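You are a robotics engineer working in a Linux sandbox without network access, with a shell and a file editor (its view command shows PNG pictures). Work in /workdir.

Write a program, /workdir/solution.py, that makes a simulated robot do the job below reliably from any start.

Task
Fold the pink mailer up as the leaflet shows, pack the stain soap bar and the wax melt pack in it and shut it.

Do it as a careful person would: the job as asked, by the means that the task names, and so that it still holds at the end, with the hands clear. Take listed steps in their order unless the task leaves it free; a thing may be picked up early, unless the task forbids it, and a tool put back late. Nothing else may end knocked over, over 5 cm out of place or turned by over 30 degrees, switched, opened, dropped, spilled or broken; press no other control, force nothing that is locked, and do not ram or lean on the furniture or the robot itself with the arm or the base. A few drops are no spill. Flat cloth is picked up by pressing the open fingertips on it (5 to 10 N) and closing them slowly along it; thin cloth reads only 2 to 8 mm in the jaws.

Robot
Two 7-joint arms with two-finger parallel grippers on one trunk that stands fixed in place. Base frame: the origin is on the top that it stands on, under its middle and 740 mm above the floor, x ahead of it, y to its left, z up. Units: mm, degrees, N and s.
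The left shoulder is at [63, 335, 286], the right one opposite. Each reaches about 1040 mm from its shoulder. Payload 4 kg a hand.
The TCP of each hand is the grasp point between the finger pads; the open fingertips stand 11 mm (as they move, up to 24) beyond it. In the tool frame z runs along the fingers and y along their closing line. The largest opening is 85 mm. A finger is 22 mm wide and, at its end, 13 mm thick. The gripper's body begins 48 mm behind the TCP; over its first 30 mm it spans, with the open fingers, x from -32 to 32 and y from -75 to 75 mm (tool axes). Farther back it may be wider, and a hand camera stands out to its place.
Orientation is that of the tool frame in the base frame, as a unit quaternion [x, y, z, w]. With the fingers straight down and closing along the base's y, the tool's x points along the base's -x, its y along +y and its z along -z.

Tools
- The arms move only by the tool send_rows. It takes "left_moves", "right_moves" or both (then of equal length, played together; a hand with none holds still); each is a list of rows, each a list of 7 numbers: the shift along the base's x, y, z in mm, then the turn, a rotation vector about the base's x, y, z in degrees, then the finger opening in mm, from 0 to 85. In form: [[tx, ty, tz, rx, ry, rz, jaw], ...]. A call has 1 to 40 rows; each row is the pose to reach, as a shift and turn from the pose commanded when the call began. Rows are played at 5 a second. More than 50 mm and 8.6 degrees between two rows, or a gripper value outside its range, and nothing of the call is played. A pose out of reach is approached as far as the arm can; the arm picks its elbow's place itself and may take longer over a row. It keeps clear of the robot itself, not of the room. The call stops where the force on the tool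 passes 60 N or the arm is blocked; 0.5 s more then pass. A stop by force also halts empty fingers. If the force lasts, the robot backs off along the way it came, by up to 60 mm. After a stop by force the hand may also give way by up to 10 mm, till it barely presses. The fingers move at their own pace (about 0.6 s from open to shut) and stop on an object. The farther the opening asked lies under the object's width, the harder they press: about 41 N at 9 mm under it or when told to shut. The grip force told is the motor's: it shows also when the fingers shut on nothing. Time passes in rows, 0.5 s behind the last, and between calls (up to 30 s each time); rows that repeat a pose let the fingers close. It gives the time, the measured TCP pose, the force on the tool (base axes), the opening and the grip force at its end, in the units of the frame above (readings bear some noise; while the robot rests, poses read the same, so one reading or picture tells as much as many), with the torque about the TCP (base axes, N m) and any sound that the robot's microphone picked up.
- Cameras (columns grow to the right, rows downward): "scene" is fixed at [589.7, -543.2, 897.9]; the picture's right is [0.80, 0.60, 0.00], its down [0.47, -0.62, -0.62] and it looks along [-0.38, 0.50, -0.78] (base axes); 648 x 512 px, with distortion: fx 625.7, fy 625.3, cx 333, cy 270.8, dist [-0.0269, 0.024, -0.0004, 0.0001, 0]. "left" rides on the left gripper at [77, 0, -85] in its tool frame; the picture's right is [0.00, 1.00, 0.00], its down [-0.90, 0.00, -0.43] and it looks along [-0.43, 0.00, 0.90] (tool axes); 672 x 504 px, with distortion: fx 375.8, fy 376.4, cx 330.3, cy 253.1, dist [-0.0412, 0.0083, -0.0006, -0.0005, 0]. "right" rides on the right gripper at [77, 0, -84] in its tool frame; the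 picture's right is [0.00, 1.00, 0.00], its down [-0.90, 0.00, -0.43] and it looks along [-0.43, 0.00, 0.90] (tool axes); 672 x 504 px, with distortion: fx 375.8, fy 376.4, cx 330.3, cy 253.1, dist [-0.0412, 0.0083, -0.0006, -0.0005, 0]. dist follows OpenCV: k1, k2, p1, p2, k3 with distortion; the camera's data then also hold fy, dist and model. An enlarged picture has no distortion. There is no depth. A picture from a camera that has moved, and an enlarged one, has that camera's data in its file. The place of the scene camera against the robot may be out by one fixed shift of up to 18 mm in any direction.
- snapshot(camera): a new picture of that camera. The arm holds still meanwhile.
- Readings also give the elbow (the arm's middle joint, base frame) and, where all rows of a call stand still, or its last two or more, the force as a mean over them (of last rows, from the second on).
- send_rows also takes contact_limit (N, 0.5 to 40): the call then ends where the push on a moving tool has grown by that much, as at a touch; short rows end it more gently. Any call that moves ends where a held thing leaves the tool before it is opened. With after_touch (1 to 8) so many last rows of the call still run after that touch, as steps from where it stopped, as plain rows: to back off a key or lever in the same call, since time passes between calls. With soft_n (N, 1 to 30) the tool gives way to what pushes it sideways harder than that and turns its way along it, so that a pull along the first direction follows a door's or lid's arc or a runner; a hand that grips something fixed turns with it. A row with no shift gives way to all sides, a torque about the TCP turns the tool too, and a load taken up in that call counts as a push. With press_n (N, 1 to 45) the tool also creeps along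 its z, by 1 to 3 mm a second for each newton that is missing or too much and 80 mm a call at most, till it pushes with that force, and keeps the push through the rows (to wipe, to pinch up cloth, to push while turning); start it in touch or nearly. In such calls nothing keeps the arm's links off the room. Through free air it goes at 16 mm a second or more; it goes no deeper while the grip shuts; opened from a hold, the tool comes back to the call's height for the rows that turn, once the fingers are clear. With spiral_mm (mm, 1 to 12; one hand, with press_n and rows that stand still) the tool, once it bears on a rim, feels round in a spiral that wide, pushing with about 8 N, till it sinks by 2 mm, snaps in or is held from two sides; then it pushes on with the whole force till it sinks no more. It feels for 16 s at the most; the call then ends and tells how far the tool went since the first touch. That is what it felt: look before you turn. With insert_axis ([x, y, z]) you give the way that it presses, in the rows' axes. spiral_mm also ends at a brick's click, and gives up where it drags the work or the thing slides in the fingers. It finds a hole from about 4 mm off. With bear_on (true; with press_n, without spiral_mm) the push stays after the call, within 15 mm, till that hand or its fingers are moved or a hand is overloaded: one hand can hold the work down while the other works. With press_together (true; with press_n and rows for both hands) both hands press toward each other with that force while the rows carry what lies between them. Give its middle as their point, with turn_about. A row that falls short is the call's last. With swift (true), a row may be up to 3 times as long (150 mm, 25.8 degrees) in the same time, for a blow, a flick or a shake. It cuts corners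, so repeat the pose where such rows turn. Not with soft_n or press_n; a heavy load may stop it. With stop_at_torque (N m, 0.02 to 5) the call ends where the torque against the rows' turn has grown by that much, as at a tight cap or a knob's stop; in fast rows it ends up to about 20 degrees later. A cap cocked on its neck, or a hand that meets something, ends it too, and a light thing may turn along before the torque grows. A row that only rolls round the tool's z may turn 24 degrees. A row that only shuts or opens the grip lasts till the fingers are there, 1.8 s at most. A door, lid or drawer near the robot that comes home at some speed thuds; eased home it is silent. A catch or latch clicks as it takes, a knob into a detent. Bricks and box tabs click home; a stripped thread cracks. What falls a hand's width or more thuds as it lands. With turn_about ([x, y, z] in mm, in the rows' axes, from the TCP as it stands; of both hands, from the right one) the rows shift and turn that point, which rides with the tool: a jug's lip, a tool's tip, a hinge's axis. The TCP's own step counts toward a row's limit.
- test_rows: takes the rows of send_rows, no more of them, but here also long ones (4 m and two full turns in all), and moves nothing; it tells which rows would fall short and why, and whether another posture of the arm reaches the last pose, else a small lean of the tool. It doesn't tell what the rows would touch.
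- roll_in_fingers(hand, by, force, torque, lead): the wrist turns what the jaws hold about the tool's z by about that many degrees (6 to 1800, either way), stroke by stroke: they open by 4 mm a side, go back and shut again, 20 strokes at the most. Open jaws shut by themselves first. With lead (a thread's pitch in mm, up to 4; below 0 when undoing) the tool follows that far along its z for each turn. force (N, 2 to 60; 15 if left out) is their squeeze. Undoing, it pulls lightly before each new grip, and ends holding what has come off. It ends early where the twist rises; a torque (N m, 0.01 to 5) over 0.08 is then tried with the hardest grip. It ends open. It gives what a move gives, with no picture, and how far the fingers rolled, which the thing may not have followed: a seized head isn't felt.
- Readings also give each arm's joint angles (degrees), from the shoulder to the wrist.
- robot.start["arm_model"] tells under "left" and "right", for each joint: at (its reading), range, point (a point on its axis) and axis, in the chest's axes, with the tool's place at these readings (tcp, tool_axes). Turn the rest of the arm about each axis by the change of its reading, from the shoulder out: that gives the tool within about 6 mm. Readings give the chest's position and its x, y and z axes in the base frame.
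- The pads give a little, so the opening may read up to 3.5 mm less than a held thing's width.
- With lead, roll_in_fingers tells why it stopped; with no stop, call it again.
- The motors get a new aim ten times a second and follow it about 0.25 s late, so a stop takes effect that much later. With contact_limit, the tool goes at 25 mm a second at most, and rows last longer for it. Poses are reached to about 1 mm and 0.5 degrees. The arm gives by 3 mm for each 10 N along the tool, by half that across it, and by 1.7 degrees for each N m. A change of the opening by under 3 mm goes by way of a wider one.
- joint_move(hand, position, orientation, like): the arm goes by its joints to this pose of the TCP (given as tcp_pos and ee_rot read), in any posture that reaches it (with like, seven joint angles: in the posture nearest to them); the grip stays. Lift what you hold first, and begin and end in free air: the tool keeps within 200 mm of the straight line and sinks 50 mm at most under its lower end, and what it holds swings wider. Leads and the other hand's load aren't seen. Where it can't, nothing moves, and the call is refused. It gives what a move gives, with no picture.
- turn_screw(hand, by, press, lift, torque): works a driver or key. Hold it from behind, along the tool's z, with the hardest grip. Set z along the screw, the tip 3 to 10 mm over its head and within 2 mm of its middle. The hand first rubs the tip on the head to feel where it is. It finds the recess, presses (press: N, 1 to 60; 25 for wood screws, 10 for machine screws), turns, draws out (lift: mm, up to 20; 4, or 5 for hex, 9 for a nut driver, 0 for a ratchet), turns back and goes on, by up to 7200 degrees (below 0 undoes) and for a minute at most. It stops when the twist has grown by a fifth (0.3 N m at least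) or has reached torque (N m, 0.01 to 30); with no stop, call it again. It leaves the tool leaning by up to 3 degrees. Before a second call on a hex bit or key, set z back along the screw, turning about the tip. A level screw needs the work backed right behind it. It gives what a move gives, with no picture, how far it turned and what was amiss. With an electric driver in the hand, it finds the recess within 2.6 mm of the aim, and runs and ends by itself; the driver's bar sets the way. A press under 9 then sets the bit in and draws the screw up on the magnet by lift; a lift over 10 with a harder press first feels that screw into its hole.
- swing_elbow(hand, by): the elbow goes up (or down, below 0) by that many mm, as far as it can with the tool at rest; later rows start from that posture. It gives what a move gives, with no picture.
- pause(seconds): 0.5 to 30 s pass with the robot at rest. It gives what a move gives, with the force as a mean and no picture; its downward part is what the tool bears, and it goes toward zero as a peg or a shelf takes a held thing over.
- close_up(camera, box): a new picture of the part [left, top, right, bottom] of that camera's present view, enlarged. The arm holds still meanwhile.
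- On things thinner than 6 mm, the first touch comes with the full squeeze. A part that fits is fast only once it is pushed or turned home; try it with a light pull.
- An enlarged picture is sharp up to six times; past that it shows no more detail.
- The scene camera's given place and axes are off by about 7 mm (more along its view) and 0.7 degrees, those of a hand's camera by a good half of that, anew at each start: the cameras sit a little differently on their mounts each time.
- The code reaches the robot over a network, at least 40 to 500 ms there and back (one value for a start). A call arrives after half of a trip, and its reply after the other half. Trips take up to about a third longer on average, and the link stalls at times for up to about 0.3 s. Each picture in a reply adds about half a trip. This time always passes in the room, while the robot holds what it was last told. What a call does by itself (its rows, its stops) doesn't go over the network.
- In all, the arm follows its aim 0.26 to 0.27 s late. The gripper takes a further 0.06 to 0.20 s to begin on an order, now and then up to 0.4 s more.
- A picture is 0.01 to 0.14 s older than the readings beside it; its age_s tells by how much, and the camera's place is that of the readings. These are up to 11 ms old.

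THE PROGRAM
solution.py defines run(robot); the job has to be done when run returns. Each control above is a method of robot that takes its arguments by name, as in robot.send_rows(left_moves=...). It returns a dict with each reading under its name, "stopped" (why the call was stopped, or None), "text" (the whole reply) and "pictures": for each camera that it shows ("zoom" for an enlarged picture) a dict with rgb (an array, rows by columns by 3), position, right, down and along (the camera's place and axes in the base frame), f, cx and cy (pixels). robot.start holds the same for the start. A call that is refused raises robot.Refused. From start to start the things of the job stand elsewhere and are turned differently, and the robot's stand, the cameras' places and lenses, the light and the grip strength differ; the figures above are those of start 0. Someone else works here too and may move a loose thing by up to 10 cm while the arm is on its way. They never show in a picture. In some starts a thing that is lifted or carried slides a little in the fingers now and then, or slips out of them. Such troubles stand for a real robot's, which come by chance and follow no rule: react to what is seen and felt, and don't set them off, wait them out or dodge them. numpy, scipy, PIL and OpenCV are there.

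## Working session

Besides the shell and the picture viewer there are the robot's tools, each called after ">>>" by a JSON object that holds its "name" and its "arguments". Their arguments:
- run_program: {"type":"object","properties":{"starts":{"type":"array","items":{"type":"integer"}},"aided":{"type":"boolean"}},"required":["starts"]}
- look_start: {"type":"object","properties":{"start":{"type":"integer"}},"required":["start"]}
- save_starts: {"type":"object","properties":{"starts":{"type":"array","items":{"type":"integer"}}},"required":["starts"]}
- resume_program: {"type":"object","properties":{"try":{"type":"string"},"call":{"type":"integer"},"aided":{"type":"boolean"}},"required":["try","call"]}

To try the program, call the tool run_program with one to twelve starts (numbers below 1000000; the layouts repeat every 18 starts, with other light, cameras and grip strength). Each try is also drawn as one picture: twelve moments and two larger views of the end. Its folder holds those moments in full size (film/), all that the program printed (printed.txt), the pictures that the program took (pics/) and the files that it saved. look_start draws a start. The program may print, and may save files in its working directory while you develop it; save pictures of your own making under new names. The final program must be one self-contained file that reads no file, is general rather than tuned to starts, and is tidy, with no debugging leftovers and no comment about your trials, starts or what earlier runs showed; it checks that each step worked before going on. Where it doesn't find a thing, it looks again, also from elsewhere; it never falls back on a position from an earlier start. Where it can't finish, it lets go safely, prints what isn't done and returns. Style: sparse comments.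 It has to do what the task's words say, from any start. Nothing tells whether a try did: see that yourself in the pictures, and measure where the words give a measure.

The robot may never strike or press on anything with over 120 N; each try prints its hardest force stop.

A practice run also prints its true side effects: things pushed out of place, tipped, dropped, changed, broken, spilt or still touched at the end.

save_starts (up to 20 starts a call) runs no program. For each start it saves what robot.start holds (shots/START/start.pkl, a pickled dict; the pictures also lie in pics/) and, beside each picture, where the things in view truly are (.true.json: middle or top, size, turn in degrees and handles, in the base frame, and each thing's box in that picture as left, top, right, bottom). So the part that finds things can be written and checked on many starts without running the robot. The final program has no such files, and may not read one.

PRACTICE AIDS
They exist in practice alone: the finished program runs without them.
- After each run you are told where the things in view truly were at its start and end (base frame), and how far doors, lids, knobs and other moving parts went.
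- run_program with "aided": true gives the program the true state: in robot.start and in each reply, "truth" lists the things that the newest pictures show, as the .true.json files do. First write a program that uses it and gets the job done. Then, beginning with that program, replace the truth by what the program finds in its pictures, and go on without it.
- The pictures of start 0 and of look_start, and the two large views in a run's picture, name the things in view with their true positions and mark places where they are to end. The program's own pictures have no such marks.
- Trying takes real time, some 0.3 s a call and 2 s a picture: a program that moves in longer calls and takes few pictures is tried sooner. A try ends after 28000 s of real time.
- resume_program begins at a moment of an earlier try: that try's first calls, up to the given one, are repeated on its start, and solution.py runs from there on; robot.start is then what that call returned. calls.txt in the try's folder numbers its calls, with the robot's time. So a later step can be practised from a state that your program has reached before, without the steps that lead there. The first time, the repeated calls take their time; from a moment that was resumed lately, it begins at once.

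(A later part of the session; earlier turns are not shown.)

```bash
cd /workdir; sed -n 301,600p src/e_job.py
```

```text
        return hand, grip, lean

    def park(self, good):
        """Sets a good down out of the way, where it can be picked up for packing."""
        def cost(places):
            down = self.grasp_costs(places, stacked([grip]), standing)[HANDS.index(hand.name), :, 0]
            up = self.grasp_costs(places, later, joined(others, tray)).min((0, 2))
            near = gap((vec(*places.T[:2], 10)[:, None], np.array([50.0])), joined(self.swept, others))
            return down + up + 2 * squeeze(near, 45) + self.planner.crowding(places, shape, [(45, 45), (-45, -45), (45, -45), (-45, 45)]) + norm(places[:, :2] - good.state[:2]) / 4

        hand, grip, _ = self.pick(good, False)
        standing, others = self.planner.standing(good), self.planner.standing(good, self.mailer)
        tray, shape = self.mailer.balls(self.finished_tray()), good.balls(np.r_[0, 0, 0, good.state[3:]])
        later = tip(0, 0, 9, np.array([0, 180]), (np.array([18, -18]), 0), 50)
        place = search(cost, grid(range(0, 600, 50), range(-700, 701, 50), range(0, 360, 60)), (30, 30, 25))[0]
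        pose = Frame(*place).place(grip)
        self.planner.travel(hand.name, raised(pose, 30), 50, good, alone=True)
        good.state[:3] = place
        self.set_down(hand, hand.mailer.frame.seen_from(raised(pose, -1), hand.side), 75, 55)
        require(self.find(good, [self.picture(hand.name), self.picture("scene")], nearby=True), f"the {good.name} was lost")

    def set_down(self, hand, pose, jaw, then_up):
        require(hand.carries(), "a good slid out of the fingers")
        hand.move(raised(pose, 26), carrying=True)
        self.arms.go({hand.name: [hand.world(pose)]}, step=5, rest=1, carrying=True, contact_limit=12)
        hand.grip(jaw)
        hand.move(raised(hand.aim, then_up))

    def finished_tray(self):
        return self.mailer.per_panel(TRAY, np.r_[self.stations["shut"], 0 * self.mailer.state[3:]])

    def clear(self, good):
        if gap(good.balls(), self.swept) < 8 or self.plan_grasp(good, self.finished_tray())[0] > 500:
            self.park(good)

    def inside(self, good):
        u, v, _ = self.mailer.frame.local(good.frame.origin)
        return abs(u) < 80 and abs(v) < 50

    def pack(self, good):
        if self.inside(good):
            return
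        if self.plan_grasp(good, self.mailer.state)[0] > 700:
            self.park(good)
        hand, _, lean = self.pick(good, True)
        side = -np.sign(self.mailer.frame.local(self.packed[0].frame.origin)[0]) * hand.side if self.packed else 1
        hand.travel(in_slot(side, 105, lean), 100, load=good, alone=True)
        good.state[:3] = *hand.world(in_slot(side, 14, 0))[0][:2], self.mailer.state[2] + 90
        self.look()
        hand.move(in_slot(side, 105, lean), carrying=True)
        self.set_down(hand, in_slot(side, 14, lean), 57, 100)
        require(self.find(good, self.look(), nearby=True) and self.inside(good), f"the {good.name} is not in the mailer")

    # ------------------------------------------------------------ the leaflet's steps

    def raise_front(self):
        for _ in range(12):
            place, hand, at, hold = self.plan_front()
            if apart(place, self.mailer.state[:3]) > 1:
                self.drag(place)
                continue
            hand.other.travel(raised(hold, 60), 120, alone=True)
            hand.travel(at(90, 80), 120)
            self.look()
            if apart(place, self.mailer.state[:3]) < 25:
                place = self.mailer.state[:3].copy()
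                hand.other.bear(hold, 35, 0, (0, -8))
                self.look()
                if apart(place, self.mailer.state[:3]) < 20:
                    break
                hand.other.lift(90)
        else:
            raise Failed("the mailer could not be put where its front wall is in reach")
        if self.mailer["front"] < 12:
            lift_edge(hand, at, 62, 0, (16, 19))
        push_over(hand, at, 62, 16)
        hand.other.lift(90)

    def raise_back(self):
        self.bring("tilt")
        hand = self.leader("back")
        self.take(hand, 180)
        tilt_floor(hand)

    def hold_strip(self, hand):
        """This hand holds its side's strip down; the other lets go and looks on."""
        if self.carrier and self.carrier[0] is hand:
            self.hold_strip(hand.other)
        if not hand.hold:
            hand.bear(STRIP_HOLD, 38, 120)
            self.release()
            if hand.other.hold:
                hand.other.lift()
            hand.other.travel(LOOKOUT, 100)
            self.look()

    def square_walls(self):
        self.bring("walls")
        hand = self.leader("walls")
        self.hold_strip(hand.other)
        if self.mailer["back"] < 66:
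            overbend_back(hand)
        overbend_front(hand)
        hand.travel(LOOKOUT, 100)

    def turn_ears(self, hand):
        self.bring("ears")
        self.hold_strip(hand.other)
        fold_ears(hand)
        hand.travel(LOOKOUT, 100)

    def first_side(self, hand):
        if hand not in self.creased:
            self.bring("sides")
            if self.carrier:
                self.hold_strip(self.carrier[0].other)
            hand.other.bear(FLOOR_HOLD, 35, pull=(-6, 0))
            if hand.hold:
                hand.lift()
            hand.travel(LOOKOUT, 100)
            self.look()
            crease_side(hand)
            self.creased.add(hand)
            hand.other.lift(90)
            self.look({f"{hand.name} outer": 45, f"{hand.name} top": 45, f"{hand.name} inner": 8})
            clamp_walls(hand.other)
            self.look({"front": 88, "back": 88})
            free_side(hand)
        else:
            hand.travel(tip(215, 0, 135, -90, (20, -5), 55), 135)
            clamp_walls(hand.other)
        self.lock_side(hand)
        hand.other.lift(50)
        hand.other.travel(LOOKOUT, 100)

    def second_side(self, hand):
        if hand not in self.creased:
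            hand.other.bear(WALL_HOLD, 32, 85)
            flatten_ears(hand)
            hand.other.bear(INNER_HOLD, 35, 85, (-6, 0))
            hand.travel(LOOKOUT, 100)
            self.look({f"{hand.name} {wall} ear": 90 for wall in ("front", "back")})
            crease_side(hand)
            self.creased.add(hand)
            free_side(hand)
        else:
            hand.travel(tip(215, 0, 135, -90, (20, -5), 55), 135)
        hand.other.bear(WALL_HOLD, 25, 85)
        self.look({f"{hand.name} outer": 10, f"{hand.name} top": 30, f"{hand.name} inner": 20})
        self.lock_side(hand)
        self.end_holds(60)
        for each in self.hands:
            each.travel(LOOKOUT, 100)

    def lock_side(self, hand):
        self.arms.heard = ""
        roll_side(hand)
        self.look({f"{hand.name} {panel}": TRAY[panel.split()[-1]] for panel in ("outer", "top", "inner", "front ear", "back ear")})
        require(self.mailer[hand.name + " outer"] > 80, "a side sprang open")
        hand.bear(WALL_HOLD, 36, 85)
        require("click" in self.arms.heard, "the tabs of a side did not click home")

    def place_tray(self):
        self.bring("shut")
        self.release()

    def hold_corner(self, hand):
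        if not hand.hold:
            if hand.other.hold:
                hand.other.lift(50)
            hand.other.travel(raised(LOOKOUT, 60), 100, alone=True)
            hand.bear(CORNER_HOLD, 25)
            self.look()

    def bend_wing(self, hand):
        self.hold_corner(hand.other)
        fold_wing(hand)
        hand.move(raised(LOOKOUT, 80))

    def bend_flap(self, hand):
        self.hold_corner(hand.other)
        fold_flap(hand)
        hand.other.lift(50)
        hand.other.move(tip(170, -45, 120, -90, (8, -20)))

    def shut(self):
        tuck_wings(self.hands)
        self.look({"lid": 52, "wing": 88})
        tuck_flap(self.leader("tuck"))
        for hand in self.hands:
            hand.travel(raised(LOOKOUT, 40), 160)
        self.arms.call("pause", seconds=3)

    # ------------------------------------------------------------ the whole

    def let_go(self):
        """Opens the fingers where they hold something and draws both hands up."""
        self.carrier = None
        for hand in HANDS:
            p, R, jaw = self.arms.pose(hand)
            if jaw > 40 and self.arms.state[hand + "_grasp_force"] > 5 and self.planner.room.support(p) > 30:
                self.arms.go({hand: [(p * [1, 1, 0] + 20 * UP, R, 0)]}, step=5, carrying=True, contact_limit=8)
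                p, R, jaw = self.arms.pose(hand)
            jaw = min(jaw + 20, 85) if jaw > 1.5 else 0
            self.arms.go({hand: [(p, R, jaw)]}, rest=1)
            back = p - 40 * R[:, 2], R, jaw
            self.arms.go({hand: [reachable(hand, pose) for pose in (back, raised(back, max(120 - back[0][2], 0)))]}, step=15)
            self.arms.aim[hand] = opened(self.arms.pose(hand), jaw)
        for hand in self.hands:
            hand.hold, hand.strain = None, np.zeros(3)

    def fold(self, step, folds, slack, *args):
        """Repeats a step till its panels stand within slack of these angles."""
        for _ in range(3):
            try:
                step(*args)
                self.look(folds)
                if all(self.mailer[panel] > angle - slack for panel, angle in folds.items()):
                    return
                trouble = Failed("the card sprang back")
            except Failed as failure:
                trouble = failure
                self.let_go()
                self.look({panel: (self.mailer[panel] + angle) / 2 for panel, angle in folds.items()})
        raise trouble

    def handle(self, step, good):
        for tries_left in (3, 2, 1, 0):
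            try:
                return step(good)
            except Failed:
                if not tries_left:
                    raise
                self.let_go()
                self.look()
                self.seek(good)

    def steps(self):
        """Does the job, and names each part before it begins."""
        yield "finding the things"
        self.survey()
        self.plan()
        yield "making room for the mailer"
        for good in self.goods:
            self.handle(self.clear, good)
        yield "raising the front and the back wall"
        self.fold(self.raise_front, {"front": 52}, 16)
        self.fold(self.raise_back, {"back": 55}, 17)
        self.fold(self.square_walls, {"front": 75, "back": 75}, 11)
        yield "turning the ears in"
        first = self.leader("walls")
        for hand in (first, first.other):
            self.fold(self.turn_ears, {f"{hand.name} {wall} ear": 68 for wall in ("front", "back")}, 22, hand)
        yield "rolling the side walls"
        first = self.leader("sides", self.stations["sides"])
        for step, hand in ((self.first_side, first), (self.second_side, first.other)):
            self.fold(step, {f"{hand.name} outer": 90, "front": 86, "back": 86}, 12, hand)
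        yield "packing the goods"
        self.fold(self.place_tray, {}, 0)
        for good in self.goods:
            self.handle(self.pack, good)
            self.packed.append(good)
            self.planner.things.remove(good)
        yield "folding the wings and the tuck flap"
        self.fold(self.place_tray, {}, 0)
        last = self.leader("flap")
        for hand in (last.other, last):
            self.fold(self.bend_wing, {f"{hand.name} wing": 51}, 20, hand)
        self.fold(self.bend_flap, {"flap": 47, "lid": 7}, 20, last)
        yield "shutting the lid"
        self.fold(self.shut, {"lid": 90, "flap": 88, "back": 90}, 8)


def run(robot):
    job, part = Job(robot), None
    try:
        for part in job.steps():
            print(part)
        print("The mailer is packed and shut.")
    except (Failed, robot.Refused) as trouble:
        job.let_go()
        print(f"Not done from {part} on: {trouble}.")
```

```bash
cd /workdir; cat src/w_dbg.py; cat dev/lib.py; cat dry.sh sm.sh lg.sh; cat b.sh
```

```text
import pickle
from PIL import Image


SHORT = {"front wall": "F", "back wall": "B", "left front ear": "lfe", "right front ear": "rfe", "left back ear": "lbe", "right back ear": "rbe",
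         "left outer wall": "lo", "right outer wall": "ro", "left wall top": "lt", "right wall top": "rt", "left inner wall": "li", "right inner wall": "ri",
         "left lid wing": "lw", "right lid wing": "rw", "lid": "L", "tuck flap": "T"}


class Dbg(Arms):
    def __init__(s, robot):
        s.log = open("log.txt", "w"); s.calls = RESUME["call"] if RESUME else 0; s.truth = robot.start.get("truth"); s.scene = robot.start["pictures"].get("scene") if "pictures" in robot.start else None
        s.last = {}; s.F = None
        super().__init__(robot)
    def say(s, *a):
        print(*a, file=s.log); s.log.flush()
    def call(s, name, **kw):
        r = super().call(name, **kw)
        if name != "test_rows": s.calls += 1
        if name == "joint_move": s.say(f"   elbow {kw['hand'][0]} t{r['clock']:.0f}", [round(a) for a in r[kw['hand'] + '_joint angles']], r["stopped"] or "")
        if "truth" in r: s.truth = r["truth"]
        s.reply = r
        for l in r.get('text','').split('\n'):
            if re.search('heard', l) and 'clock' in r.get('text', ''): s.say('   SOUND', s.calls, l)
        return r
    def go(s, paths, **kw):
        t = super().go(paths, **kw); r = s.state
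        F = s.frame() if s.truth else Frame(0, 0, 0)
        for h, p in paths.items():
            pos, R, _ = s.pose(h); tp = F.local(pos + R[:, 2] * tip_depth(s.pose(h)[2]))
            s.say(f"#{s.calls} t{r['clock']:.0f} {h[0]} tip{tp.round().astype(int).tolist()} e{((pos - p[-1][0]) @ F.axes).round(1).tolist()} F{(s.force(h) @ F.axes).round(1).tolist()} w{r[h+'_grip_width']} q{[round(a) for a in r[h+'_joint angles']]}".replace(", ", ","), s.changes())
        extra = [l[:170] for l in r["text"].split("\n") if not l.startswith(("left_", "right_", "clock", "chest", "stops so far", "heard")) and "joints allow" not in l and l.strip()]
        if extra: s.say("   ", extra)
        return t
    def angles(s):
        return {SHORT.get(t["name"][12:], t["name"][12:]): t["now"] for t in s.truth or [] if "now" in t}
    def changes(s):
        a = s.angles(); c = {k: v for k, v in a.items() if abs(v - s.last.get(k, 0)) > 1.5}; s.last.update(c)
        return " ".join(f"{k}={v:.0f}" for k, v in c.items())
    def thing(s, name):
        return next((t for t in s.truth if t["name"] == name), None)
    def frame(s):
        t = {x["name"].replace("pink mailer ", ""): x for x in s.truth}
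        if "pink mailer" not in t: return s.F or Frame(0, 0, 0)
        known = {"front wall": (0, -59), "back wall": (0, 59), "left outer wall": (-98, 0), "right outer wall": (98, 0)}
        c, yaw = np.array([*t["pink mailer"]["centre"][:2], 0.0]), t["pink mailer"]["yaw"]
        ax = [bearing(t[n]["axis"]) + d for n, d in (("back wall", 0), ("front wall", 180), ("left outer wall", -90), ("right outer wall", 90)) if n in t]
        if ax: yaw = yaw + 0.5 * np.mean(wrap(np.array(ax) - yaw))
        cs = [c] + [np.array([*t[n]["pivot"][:2], 0]) - rotz(yaw) @ np.array([*k, 0]) for n, k in known.items() if n in t]
        s.F = Frame(*np.mean(cs, 0)[:2], yaw)
        return s.F


import time, traceback, os
Arms, _Job = Dbg, Job
ABBR = lambda k: "".join(w[0] for w in k.split()).replace("f", "T") if k == "flap" else {"front": "F", "back": "B", "lid": "L"}.get(k) or {"l": "r", "r": "l"}[k[0]] + "".join(w[0] for w in k.split()[1:])


def _overlay(E, things, P):
    im = P.rgb.copy()
    for thing in things:
        px = P.project(thing.outline(thing.state, P.position), E.mount(P))[0]
        for q in np.clip(px, -999, 9999): cv2.circle(im, tuple(np.int32(q)), 0, (255, 255, 255))
        e = E.edges(thing, P, 3)
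        if e:
            for k, n, o in zip(e[0], e[1], e[3]): cv2.circle(im, tuple(np.int32(px[k] * 8)), 12, (0, 255, 0) if np.isfinite(o) else (0, 0, 255), -1, shift=3)
    return cv2.resize(im, (560, 420), interpolation=cv2.INTER_AREA)


class Job(_Job):
    def __init__(s, robot):
        super().__init__(robot); s.say = s.arms.say; s.count = 0; s.leaders = []; s.depth = 0; refine = s.eyes.refine; route = s.planner.route
        def logged(thing, pictures, doubt, calibrate=False):
            q, left = refine(thing, pictures, doubt, calibrate); g = s.arms; e = ""
            if g.truth and g.thing(thing.name):
                t = g.thing(thing.name); F = g.frame() if thing is s.mailer else Frame(*t["centre"][:2], t["yaw"])
                e = f"err{F.local(thing.frame.origin)[:2].round(1).tolist()} {wrap(2 * (thing.state[2] - F.yaw)) / 2:.1f} tilt{t.get('tilt')}"
            tr = g.angles() if g.truth else {}
            folds = " ".join(f"{ABBR(k)}={thing[k]:.0f}" + (f"/{tr[ABBR(k)]:.0f}" if ABBR(k) in tr else "") for k in list(thing.index)[1:] if doubt[thing.index[k]] > 5) if thing is s.mailer else ""
            s.say(f"  == #{g.calls} {thing.colour} {thing.state[:3].round().astype(int).tolist()} q{q:.2f} s{left[:2].max():.1f} {e} {folds}".replace(", ", ","))
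            cv2.imwrite(f"fit_{g.calls:03d}_{thing.colour}.jpg", np.hstack([_overlay(s.eyes, [thing], P) for P in pictures[-3:]])[..., ::-1])
            if q < 0.75 and not calibrate: pickle.dump((thing.state, doubt, s.eyes.mounts, [{k: v for k, v in vars(P).items() if k != "fields"} for P in pictures[-3:]]), open(f"bad_{g.calls:03d}.pkl", "wb"))
            return q, left
        def routed(hand, goal, height, avoid, load=None):
            t = time.process_time(); path, free = route(hand, goal, height, avoid, load); t = time.process_time() - t
            sp = s.planner.spare(hand, stacked(path[:-1]), avoid)
            if t > 0.2 or sp.min() < 0 or not free: s.say(f"   route {hand[0]} {free} spare {sp[0]:.0f} {sp.min():.0f} {sp[-1]:.0f} rows {len(path)} top {max(p[0][2] for p in path):.0f} cpu {t:.1f}")
            return path, free
        s.eyes.refine, s.planner.route = logged, routed
    def keep(s):
        d = {k: getattr(s, k) for k in ("stations", "swept")}
        d.update(states=[t.state for t in (s.mailer, *s.goods)], mounts=s.eyes.mounts, carrier=s.carrier and (s.carrier[0].name, s.carrier[1]), creased=[h.name for h in s.creased], packed=len(s.packed),
                 holds=[(next((k for k, v in globals().items() if v is h.hold and k.endswith("_HOLD")), None), h.strain) for h in s.hands], aim=s.arms.aim)
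        d.update(count=s.count, leaders=s.leaders, call=s.arms.calls)
        pickle.dump(d, open(f"state_{s.arms.calls:03d}.pkl", "wb"))
    def survey(s):
        if not RESUME: return super().survey()
        d = RESUME; s.planner.room = Room.__new__(Room); s.planner.room.edge, s.planner.room.field = np.float32(d["edge"]), np.float32(d["field"])
        for t, st in zip((s.mailer, *s.goods), d["states"]): t.state = st
        named = dict(zip(HANDS, s.hands)); s.stations, s.swept, s.eyes.mounts, s.arms.aim = d["stations"], d["swept"], d["mounts"], d["aim"]
        s.carrier, s.creased = d["carrier"] and (named[d["carrier"][0]], d["carrier"][1]), {named[h] for h in d["creased"]}
        for h, (hold, strain) in zip(s.hands, d["holds"]): h.hold, h.strain = hold and globals()[hold], strain
    def skipping(s):
        s.count += 1
        return RESUME and s.count < RESUME["count"]
    def leader(s, step, place=None):
        if s.depth or place is not None: return super().leader(step, place)
        h = s.hands[RESUME["leaders"][len(s.leaders)]] if RESUME and len(s.leaders) < len(RESUME["leaders"]) else super().leader(step)
        s.leaders = s.leaders + [s.hands.index(h)]; return h
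    def plan(s):
        if RESUME: return
        r = s.planner.room; pickle.dump((r.edge, np.float16(r.field), [t.state for t in (s.mailer, *s.goods)], s.arms.aim), open("room.pkl", "wb"))
        t = time.process_time(); super().plan()
        s.say("PLAN cpu", round(t), round(time.process_time() - t), {k: (v.round().tolist(), round(float(s.station_cost(k)([v])[0]))) for k, v in s.stations.items()})
    def let_go(s):
        s.say("LETGO", s.arms.calls, traceback.format_exc().strip().split("Failed: ")[-1][:100], re.findall(r", in (\w+)", traceback.format_exc())[2:]); super().let_go()
    def fold(s, step, folds, slack, *args):
        def logged(*a):
            s.say("######", step.__name__, [h.name for h in a], s.arms.calls); s.keep(); step(*a)
        if not s.skipping(): s.depth = 1; super().fold(logged, folds, slack, *args); s.depth = 0; s.ended(step)
    def handle(s, step, good):
        def logged(g):
            s.say("######", step.__name__, g.name, s.arms.calls); s.keep(); step(g)
        if not s.skipping(): s.depth = 1; super().handle(logged, good); s.depth = 0; s.ended(step)
    def ended(s, step):
        if step.__name__ == STOP: raise KeyboardInterrupt


def run(robot):
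    job, part = Job(robot), None
    try:
        for part in job.steps():
            pass
        print("DONE", job.arms.calls, round(job.arms.state["clock"]), "cpu", round(time.process_time())); job.say("DONE")
    except (Failed, robot.Refused) as trouble:
        job.say("FAILED", trouble); job.let_go(); print(f"Not done from {part} on: {trouble}.")
    except KeyboardInterrupt:
        job.say("STOPPED")
    except Exception:
        open("crash.txt", "w").write(traceback.format_exc()); job.say("CRASH", traceback.format_exc()[-200:], re.findall(r", in (\w+)", traceback.format_exc())); print("CRASH")


STOP = RESUME = None
exec(open('/workdir/dev/rooms.py').read())
def desc(p):
    h,l=heading_and_lean(p[1]); t=p[0]+p[1][:,2]*tip_depth(p[2]); return f"{t.round().astype(int).tolist()}h{h:.0f}l{l.round().astype(int).tolist()}".replace(' ','')
def show(j,st,steps):
    P=j.planner
    for step in steps:
        lead=j.leader(step,st); print('  ',step,j.roles([st],step).ravel().round())
        for leading,poses,hold in STAGES[step]:
            a=lead if leading else lead.other; hb=arm_balls(a.other.name,Frame(*st).place(hold,a.other.side))
            for hand,p in [(a,p) for p in poses]+[(a.other,hold)]:
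                w=reachable(hand.name,Frame(*st).place(p,hand.side)); b=arm_balls(hand.name,w); room=P.room.clearance((b[0][:-3],b[1][:-3])); lw=leeway(hand.name,w)
                g=between((b[0][8:-2:2],b[1][8:-2:2]),(hb[0][8:-2:2],hb[1][8:-2:2])) if hand is a else 99
                if min(room,lw,g)<10: q=posture(hand.name,w); print('     ',hand.name[0],desc(p),f'room {room:.0f} lee {lw:.0f} gap {g:.0f} d{norm(wrist(hand.name,w)):.0f} q7 {q[6]:.0f}')
def runjob(run):
    j=job(0) if False else None
    class R: start=pickle.load(open('/workdir/shots/9/start.pkl','rb'))
    j=Job(R); room=Room.__new__(Room); room.edge,F,st,_=pickle.load(open(f'/workdir/runs/{run}/room.pkl','rb')); room.field=np.float32(F); j.planner.room=room
    return j
def drawmap(j,places=(),shape=TRAY,s=0.55):
    r=j.planner.room; ys=np.arange(800,-800,-1/s); xs=np.arange(900,-300,-1/s); X,Y=np.meshgrid(xs,ys,indexing='ij')
    im=np.full(X.shape+(3,),60,np.uint8); im[r.support(vec(X,Y,0))>0]=(200,180,140)
    for z,c in ((50,(150,150,255)),(150,(90,90,230)),(250,(30,30,160))):
        im[r.clearance((vec(X,Y,z)[...,None,:],np.zeros(1)))<0]=c
    px=lambda p:(int((800-p[1])*s),int((900-p[0])*s))
    for g in range(-800,900,200): cv2.line(im,px((g,-800)),px((g,800)),(120,120,120)); cv2.line(im,px((-300,g)),px((900,g)),(120,120,120))
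    for pl in places:
        for p in Frame(*pl).world(j.card(shape)[0]): cv2.circle(im,px(p),1,(255,0,120),-1)
    return im
#!/bin/bash
cd /workdir; export OMP_NUM_THREADS=1 OPENBLAS_NUM_THREADS=1
echo "$@" | tr ' ' '\n' | xargs -P2 -I{} sh -c 'python3 dev/fake.py {} > /tmp/fake_{}.txt 2>&1'
for n in "$@"; do grep -v "^PLAN" /tmp/fake_$n.txt | sed -e "s/[]'[]//g" -e 's/travel, travel/travel/' | cut -c1-130 | head -${N:-12}; done
#!/bin/bash
# sm.sh RUN : troubles of each start
cd /workdir; for D in $(ls -d runs/$1_* | sort -V); do echo "--- $D"; awk '/^######/{step=$2" "$3" "$NF; next} /LETGO|FAILED|CRASH|DONE|PLAN|stopped|thud|False spare|short by/ || (/ == / && ($5 ~ /q0\.[0-6]/)) {if(step){print "["step"]"; step=""}; print}' $D/log.txt | sed -e "s/[]'[]//g" -e 's/\.0,/,/g' | cut -c1-${W:-170} | head -${N:-14}; done
#!/bin/bash
# lg.sh RUNGLOB [from-pattern] [n]
cd /workdir; D=$(ls -d runs/$1 | tail -1); echo $D
sed -n "/${2:-.}/,\$p" $D/log.txt | head -${3:-60} | sed -e "${Q:-s/ q\[[^]]*\]//}" -e 's/\.[0-9]\([],]\)/\1/g' -e 's/-0\([],]\)/0\1/g' -e 's/ e\[0,0,0\]//' -e 's/ F\[0,0,0\]//' -e 's/ tip/ /' | cut -c1-${W:-150}
#!/bin/bash
cd /workdir; for f in "$@"; do cat src/${f}_*.py; echo; echo; done > solution.py; python3 -m py_compile solution.py
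```

```bash
cd /workdir; ./lg.sh 085_start12 "raise_back" 45; ./lg.sh 085_start9 "raise_back" 22
```

```text
runs/085_start12
###### raise_back [] 130
   route r True spare 23 23 33 rows 8 top 208 cpu 0.5
   route r True spare 23 23 33 rows 8 top 208 cpu 0.6
#131 t253 r [-118,-229,150] F[0,-1,0] w0.2 
#132 t257 l [30,-72,15] e[0,0,-1] w70.5 
#133 t260 l [30,-59,13] e[-1,0,3] F[0,0,6] w2.7 F=89
  == #136 pink [191,-179,73] q0.96 s0.8 err[1,-1] 0.3 tilt0 F=87/89
#137 t265 l [30,-59,11] e[0,0,1] F[0,0,5] w2.7 F=92
  == #140 pink [300,141,105] q0.95 s0.8 err[1,6] 1.3 tilt3 
#141 t269 r [-271,2,100] w0.2 
   elbow r t270 [31, 18, -1, 127, -5, 24, 45] 
#143 t274 r [-57,102,38] w0.2 
#144 t274 r [-57,100,15] w0.2 
#145 t276 r [-57,101,6] e[0,0,8] F[-3,1,21] w0.2 F=90
#146 t277 r [-57,101,6] e[0,0,8] F[-3,2,22] w0.2 
#147 t278 r [-57,101,6] e[2,-1,0] F[-1,-2,21] w0.2 
#148 t282 l [20,21,128] e[2,1,5] F[6,3,17] w3.1 F=-1 B=92
#149 t283 r [-68,-12,19] e[-2,0,-9] w0.2 
#150 t285 r [-124,-33,39] w0.2 
   route r True spare 19 19 34 rows 6 top 174 cpu 0.4
   route r True spare 19 19 34 rows 6 top 174 cpu 0.4
#151 t287 r [-124,-35,144] e[0,-2,-1] w0.2 
   elbow r t290 [81, 8, 4, 137, 43, 19, 69] 
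#153 t292 r [-173,-76,151] F[0,0,1] w0.2 
#154 t298 l [29,-59,10] F[0,0,5] w3.1 F=90 B=8 L=-3
  == #157 pink [307,140,104] q0.99 s0.7 err[-2,1] -0.2 tilt0 B=7/8
###### raise_back [] 157
#158 t301 r [-56,97,39] e[1,0,0] F[1,0,0] w0.2 
#159 t302 r [-56,96,16] e[0,0,1] w0.2 
#160 t304 r [-57,96,6] e[0,0,8] F[-3,1,21] w0.2 B=-0 L=0
#161 t305 r [-57,96,6] e[0,0,8] F[-3,2,21] w0.2 
#162 t306 r [-57,96,6] e[2,-2,0] F[0,0,20] w0.2 
#163 t309 l [20,20,128] e[1,-1,5] F[2,1,15] w2.8 F=-0 B=91 lo=2
#164 t311 r [-66,-15,19] e[-2,0,-9] w0.2 
#165 t312 r [-124,-35,39] w0.2 
   route r True spare 18 18 32 rows 6 top 174 cpu 0.4
   route r True spare 18 18 32 rows 6 top 174 cpu 0.4
#166 t314 r [-124,-35,146] e[-1,0,0] w0.2 
   elbow r t316 [78, 8, 1, 136, 45, 20, 66] 
#168 t318 r [-160,-51,147] e[0,0,-1] F[1,0,0] w0.2 
   elbow r t319 [61, 10, -4, 125, 4, 39, 114] 
#170 t320 r [-172,-70,150] w0.2 
#171 t327 l [28,-59,10] e[0,1,0] F[0,0,5] w2.7 F=90 B=8 lo=0 L=-3
  == #174 pink [307,140,103] q0.99 s0.6 err[-2,0] -0.5 tilt0 B=7/8
###### raise_back [] 174
runs/085_start9
###### raise_back [] 115
#116 t234 r [-43,75,154] e[0,0,-1] w0.0 
#117 t238 l [31,-71,15] e[0,1,0] w70.6 
#118 t240 l [30,-59,12] e[0,0,2] F[0,1,4] w2.8 F=90
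  == #121 pink [227,5,75] q0.96 s0.4 err[0,0] -0.1 tilt0 F=88/90
#122 t243 r [-36,96,168] e[0,1,-1] w0.0 
#123 t246 l [31,-59,11] e[1,0,1] F[0,0,2] w2.8 F=91
  == #126 pink [374,109,99] q0.98 s0.6 err[0,0] 0.0 tilt1 
#127 t250 r [-56,93,12] e[0,-1,-2] w0.0 
#128 t251 r [-56,94,6] e[-1,-1,8] F[-4,1,26] w0.0 
#129 t253 r [-56,94,6] e[-1,-1,8] F[-3,0,22] w0.0 
#130 t254 r [-56,94,6] e[2,0,0] F[0,0,20] w0.0 
#131 t257 l [23,-19,130] e[0,-2,7] F[2,-5,15] w2.8 F=-0 B=92
#132 t259 r [-18,63,19] e[0,2,-8] F[1,0,0] w0.0 
#133 t260 r [-41,119,39] w0.0 
   route r True spare 18 18 39 rows 6 top 174 cpu 0.6
   route r True spare 18 18 39 rows 6 top 174 cpu 0.4
#134 t263 r [-41,119,144] w0.0 
#135 t265 r [-73,178,149] w0.0 
#136 t271 l [30,-59,11] e[0,0,1] F[-1,0,3] w2.8 F=91 B=54
  == #139 pink [375,108,99] q0.98 s0.7 err[-1,0] -0.0 tilt1 B=56/54
###### square_walls [] 139
```

```bash
cd /workdir; ls runs/085_start12 | head -50; ls runs/085_start12/film; grep -h "B=9[0-9]\|B=8[0-9]" runs/08[45]_start*/log.txt | grep "F=-\?[0-9] " | cut -c1-140; for d in runs/08[345]_start*; do echo $d $(grep -A45 -m1 "## raise_back" $d/log.txt | grep -m1 "== .* B=" | sed 's/.*pink//'); done
```

```text
calls.txt
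film
film.png
fit_083_green.jpg
fit_083_pink.jpg
fit_083_purple.jpg
fit_088_green.jpg
fit_101_green.jpg
fit_111_pink.jpg
fit_118_pink.jpg
fit_130_pink.jpg
fit_136_pink.jpg
fit_140_pink.jpg
fit_157_pink.jpg
fit_174_pink.jpg
fit_188_pink.jpg
log.txt
pics
printed.txt
room.pkl
solution.py
state_083.pkl
state_101.pkl
state_130.pkl
state_157.pkl
state_174.pkl
00_0s.png
01_31s.png
02_52s.png
03_65s.png
04_91s.png
05_116s.png
06_151s.png
07_207s.png
08_244s.png
09_265s.png
10_316s.png
11_359s.png
#130 t248 l tip[21,-19,131] e[-1.6,-1.7,8.1] F[-0.7,-2.9,15.1] w3.2 q[30,21,-11,113,6,46,45] F=0 B=91
#168 t347 l tip[20,-16,130] e[-3.1,-1.2,7.0] F[1.6,-2.9,21.2] w2.6 q[40,4,-1,136,1,40,30] F=0 B=91
#143 t268 l tip[19,22,132] e[3.8,-1.7,9.2] F[5.7,2.6,18.5] w2.7 q[26,21,-16,113,9,46,44] F=-0 B=92
#146 t264 l tip[24,-20,131] e[-2.2,-1.0,7.9] F[1.4,-3.5,17.4] w3.1 q[45,13,6,125,-2,42,43] F=-0 B=91
#238 t604 l tip[23,-18,128] e[-2.5,-0.9,5.7] F[-3.0,-0.4,13.9] w3.2 q[65,5,27,136,-3,39,34] F=0 B=91
#150 t279 r tip[-21,-18,131] e[0.9,-2.8,8.5] F[-4.9,-8.0,18.4] w3.1 q[5,27,-46,112,26,51,25] F=-1 B=92
#150 t296 l tip[21,-19,131] e[-2.4,-2.2,8.1] F[-0.3,-2.5,16.0] w2.5 q[28,15,-12,122,5,43,37] F=-0 B=91
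#161 t340 l tip[17,18,127] e[1.5,-1.9,4.5] F[1.6,-0.9,17.8] w2.9 q[39,5,-2,136,1,39,28] F=-0 B=91
#128 t276 l tip[19,22,129] e[0.6,-0.7,6.3] F[3.1,1.0,15.7] w2.7 q[3,20,-46,122,21,45,19] F=-1 B=92
#148 t282 l tip[20,21,128] e[2.5,1.3,5.6] F[6.9,3.2,17.2] w3.1 q[56,6,12,134,-2,40,34] F=-1 B=92
#163 t309 l tip[20,20,128] e[1.3,-1.4,5.3] F[2.8,1.5,15.6] w2.8 q[44,7,0,134,1,39,31] F=-0 B=91 lo=2
#179 t336 l tip[22,-18,128] e[-1.8,-1.4,5.3] F[1.6,-3.2,18.0] w3.0 q[29,7,-17,133,4,39,27] F=0 B=91
#151 t289 l tip[24,-20,131] e[-0.9,-1.9,8.1] F[4.6,-7.8,21.0] w2.8 q[46,13,6,124,-1,42,44] F=0 B=91
#165 t366 l tip[32,0,133] e[0.6,-4.7,10.4] F[7.9,-2.7,27.5] w2.9 q[16,16,-28,122,12,43,30] F=3 B=88 lo=2
#165 t399 r tip[-20,20,130] e[-2.9,-1.8,6.8] F[-1.6,-0.2,13.8] w2.8 q[-62,38,-63,108,40,59,82] F=-0 B=91
#131 t257 l tip[23,-19,130] e[-0.9,-2.1,7.5] F[2.5,-5.1,15.8] w2.8 q[6,19,-42,122,19,44,22] F=-0 B=92
runs/083_start3
runs/084_start0 [418,101,91] q0.41 s3.0 err[29.4,30.4] 1.1 tilt61 B=83/125
runs/084_start1 [307,171,108] q0.97 s1.3 err[-2.2,-3.5] -0.1 tilt0 B=39/41
runs/084_start11 [507,195,56] q0.98 s0.4 err[0.2,-1.5] 0.2 tilt0 B=0/0
runs/084_start12 [361,114,101] q0.96 s1.0 err[0.1,4.2] 1.0 tilt1 B=57/56
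runs/084_start17 [312,172,471] q0.95 s0.9 err[0.7,-0.9] 0.6 tilt1 B=52/53
runs/084_start3 [429,-71,90] q0.97 s1.0 err[1.0,0.8] -0.3 tilt1 B=55/55
runs/085_start0 [372,110,99] q0.94 s1.0 err[-1.0,2.4] 0.6 tilt2 B=60/55
runs/085_start1 [309,179,110] q0.92 s1.6 err[-1.7,-2.1] -0.4 tilt0 B=54/54
runs/085_start10 [374,108,99] q0.89 s0.7 err[-0.6,0.3] -0.2 tilt0 B=54/54
runs/085_start12 [307,140,104] q0.99 s0.7 err[-2.4,1.1] -0.2 tilt0 B=7/8
runs/085_start3 [363,103,97] q0.99 s0.7 err[-0.1,0.3] 0.1 tilt2 B=56/54
runs/085_start5 [377,105,99] q0.87 s0.8 err[-0.8,-1.3] -0.1 tilt4 B=60/56
runs/085_start6 [489,-434,460] q0.99 s0.7 err[0.6,0.2] 0.0 tilt0 B=54/54
runs/085_start7
runs/085_start9 [375,108,99] q0.98 s0.7 err[-1.0,0.0] -0.0 tilt1 B=56/54
```

```bash
cd /workdir; for d in runs/08[45]_start*; do echo $d; grep -A1 "B=9[0-9]\|B=8[0-9]" $d/log.txt | grep -A1 -m1 "F=-\?[0-9] " | sed 's/ q\[[^]]*\]//' | cut -c1-140; done; sed -n 140,160p runs/085_start12/calls.txt | cut -c1-160
```

```text
runs/084_start0
#130 t248 l tip[21,-19,131] e[-1.6,-1.7,8.1] F[-0.7,-2.9,15.1] w3.2 F=0 B=91
#131 t249 r tip[-16,64,19] e[-0.1,3.1,-9.0] F[0.0,0.1,0.4] w0.0 
runs/084_start1
#168 t347 l tip[20,-16,130] e[-3.1,-1.2,7.0] F[1.6,-2.9,21.2] w2.6 F=0 B=91
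#169 t348 r tip[-20,62,16] e[-0.7,4.5,-12.0] F[-1.2,0.6,-0.8] w0.0 
runs/084_start11
#143 t268 l tip[19,22,132] e[3.8,-1.7,9.2] F[5.7,2.6,18.5] w2.7 F=-0 B=92
#144 t269 r tip[-61,-16,19] e[-2.0,-0.3,-9.2] F[-0.4,-0.1,0.0] w0.0 
runs/084_start12
#146 t264 l tip[24,-20,131] e[-2.2,-1.0,7.9] F[1.4,-3.5,17.4] w3.1 F=-0 B=91
#147 t265 r tip[-20,65,20] e[0.0,3.5,-8.5] F[0.3,-0.2,-0.9] w0.2 
runs/084_start17
#238 t604 l tip[23,-18,128] e[-2.5,-0.9,5.7] F[-3.0,-0.4,13.9] w3.2 F=0 B=91
#239 t606 r tip[-19,65,17] e[-2.1,3.5,-10.9] F[-0.5,0.1,0.6] w0.1 
runs/084_start3
#150 t279 r tip[-21,-18,131] e[0.9,-2.8,8.5] F[-4.9,-8.0,18.4] w3.1 F=-1 B=92
#151 t280 l tip[15,65,17] e[1.1,4.5,-11.1] F[-0.3,-0.0,-0.1] w0.0 
runs/085_start0
#150 t296 l tip[21,-19,131] e[-2.4,-2.2,8.1] F[-0.3,-2.5,16.0] w2.5 F=-0 B=91
#151 t297 r tip[-17,64,19] e[0.2,0.2,-9.1] F[-0.5,0.4,0.7] w0.0 
runs/085_start1
#161 t340 l tip[17,18,127] e[1.5,-1.9,4.5] F[1.6,-0.9,17.8] w2.9 F=-0 B=91
#162 t342 r tip[-65,-16,17] e[-4.2,-2.0,-11.1] F[0.0,0.2,0.1] w0.2 
runs/085_start10
#128 t276 l tip[19,22,129] e[0.6,-0.7,6.3] F[3.1,1.0,15.7] w2.7 F=-1 B=92
#129 t278 r tip[-65,-15,18] e[-3.4,-0.6,-9.9] F[-0.4,-0.0,0.2] w0.0 
runs/085_start12
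#148 t282 l tip[20,21,128] e[2.5,1.3,5.6] F[6.9,3.2,17.2] w3.1 F=-1 B=92
#149 t283 r tip[-68,-12,19] e[-2.3,-0.9,-9.2] F[0.8,-0.4,-0.8] w0.2 
runs/085_start3
#151 t289 l tip[24,-20,131] e[-0.9,-1.9,8.1] F[4.6,-7.8,21.0] w2.8 F=0 B=91
#152 t290 r tip[-16,63,21] e[-0.8,2.2,-7.4] F[-0.1,0.6,-0.8] w0.0 
runs/085_start5
#165 t366 l tip[32,0,133] e[0.6,-4.7,10.4] F[7.9,-2.7,27.5] w2.9 F=3 B=88 lo=2
#166 t368 r tip[-58,34,20] e[-2.5,1.1,-7.9] F[0.2,0.7,0.0] w0.0 
runs/085_start6
#165 t399 r tip[-20,20,130] e[-2.9,-1.8,6.8] F[-1.6,-0.2,13.8] w2.8 F=-0 B=91
#166 t401 l tip[64,-11,7] e[5.5,-2.6,-20.7] F[-0.3,1.5,3.5] w0.1 
runs/085_start7
runs/085_start9
#131 t257 l tip[23,-19,130] e[-0.9,-2.1,7.5] F[2.5,-5.1,15.8] w2.8 F=-0 B=92
#132 t259 r tip[-18,63,19] e[-0.7,2.4,-8.8] F[1.0,0.2,0.1] w0.0 
140 265.1 s snapshot
141 268.7 s send_rows
142 270.2 s joint_move
143 273.6 s send_rows
144 274.4 s send_rows
145 275.8 s send_rows
146 277.0 s send_rows
147 278.2 s send_rows
148 281.7 s send_rows
149 283.1 s send_rows
150 284.8 s send_rows
151 287.2 s send_rows
152 290.1 s joint_move
153 292.0 s send_rows
154 298.4 s send_rows
155 298.5 s snapshot
156 298.6 s snapshot
157 298.7 s snapshot
158 301.4 s send_rows
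159 302.2 s send_rows
160 303.6 s send_rows
```

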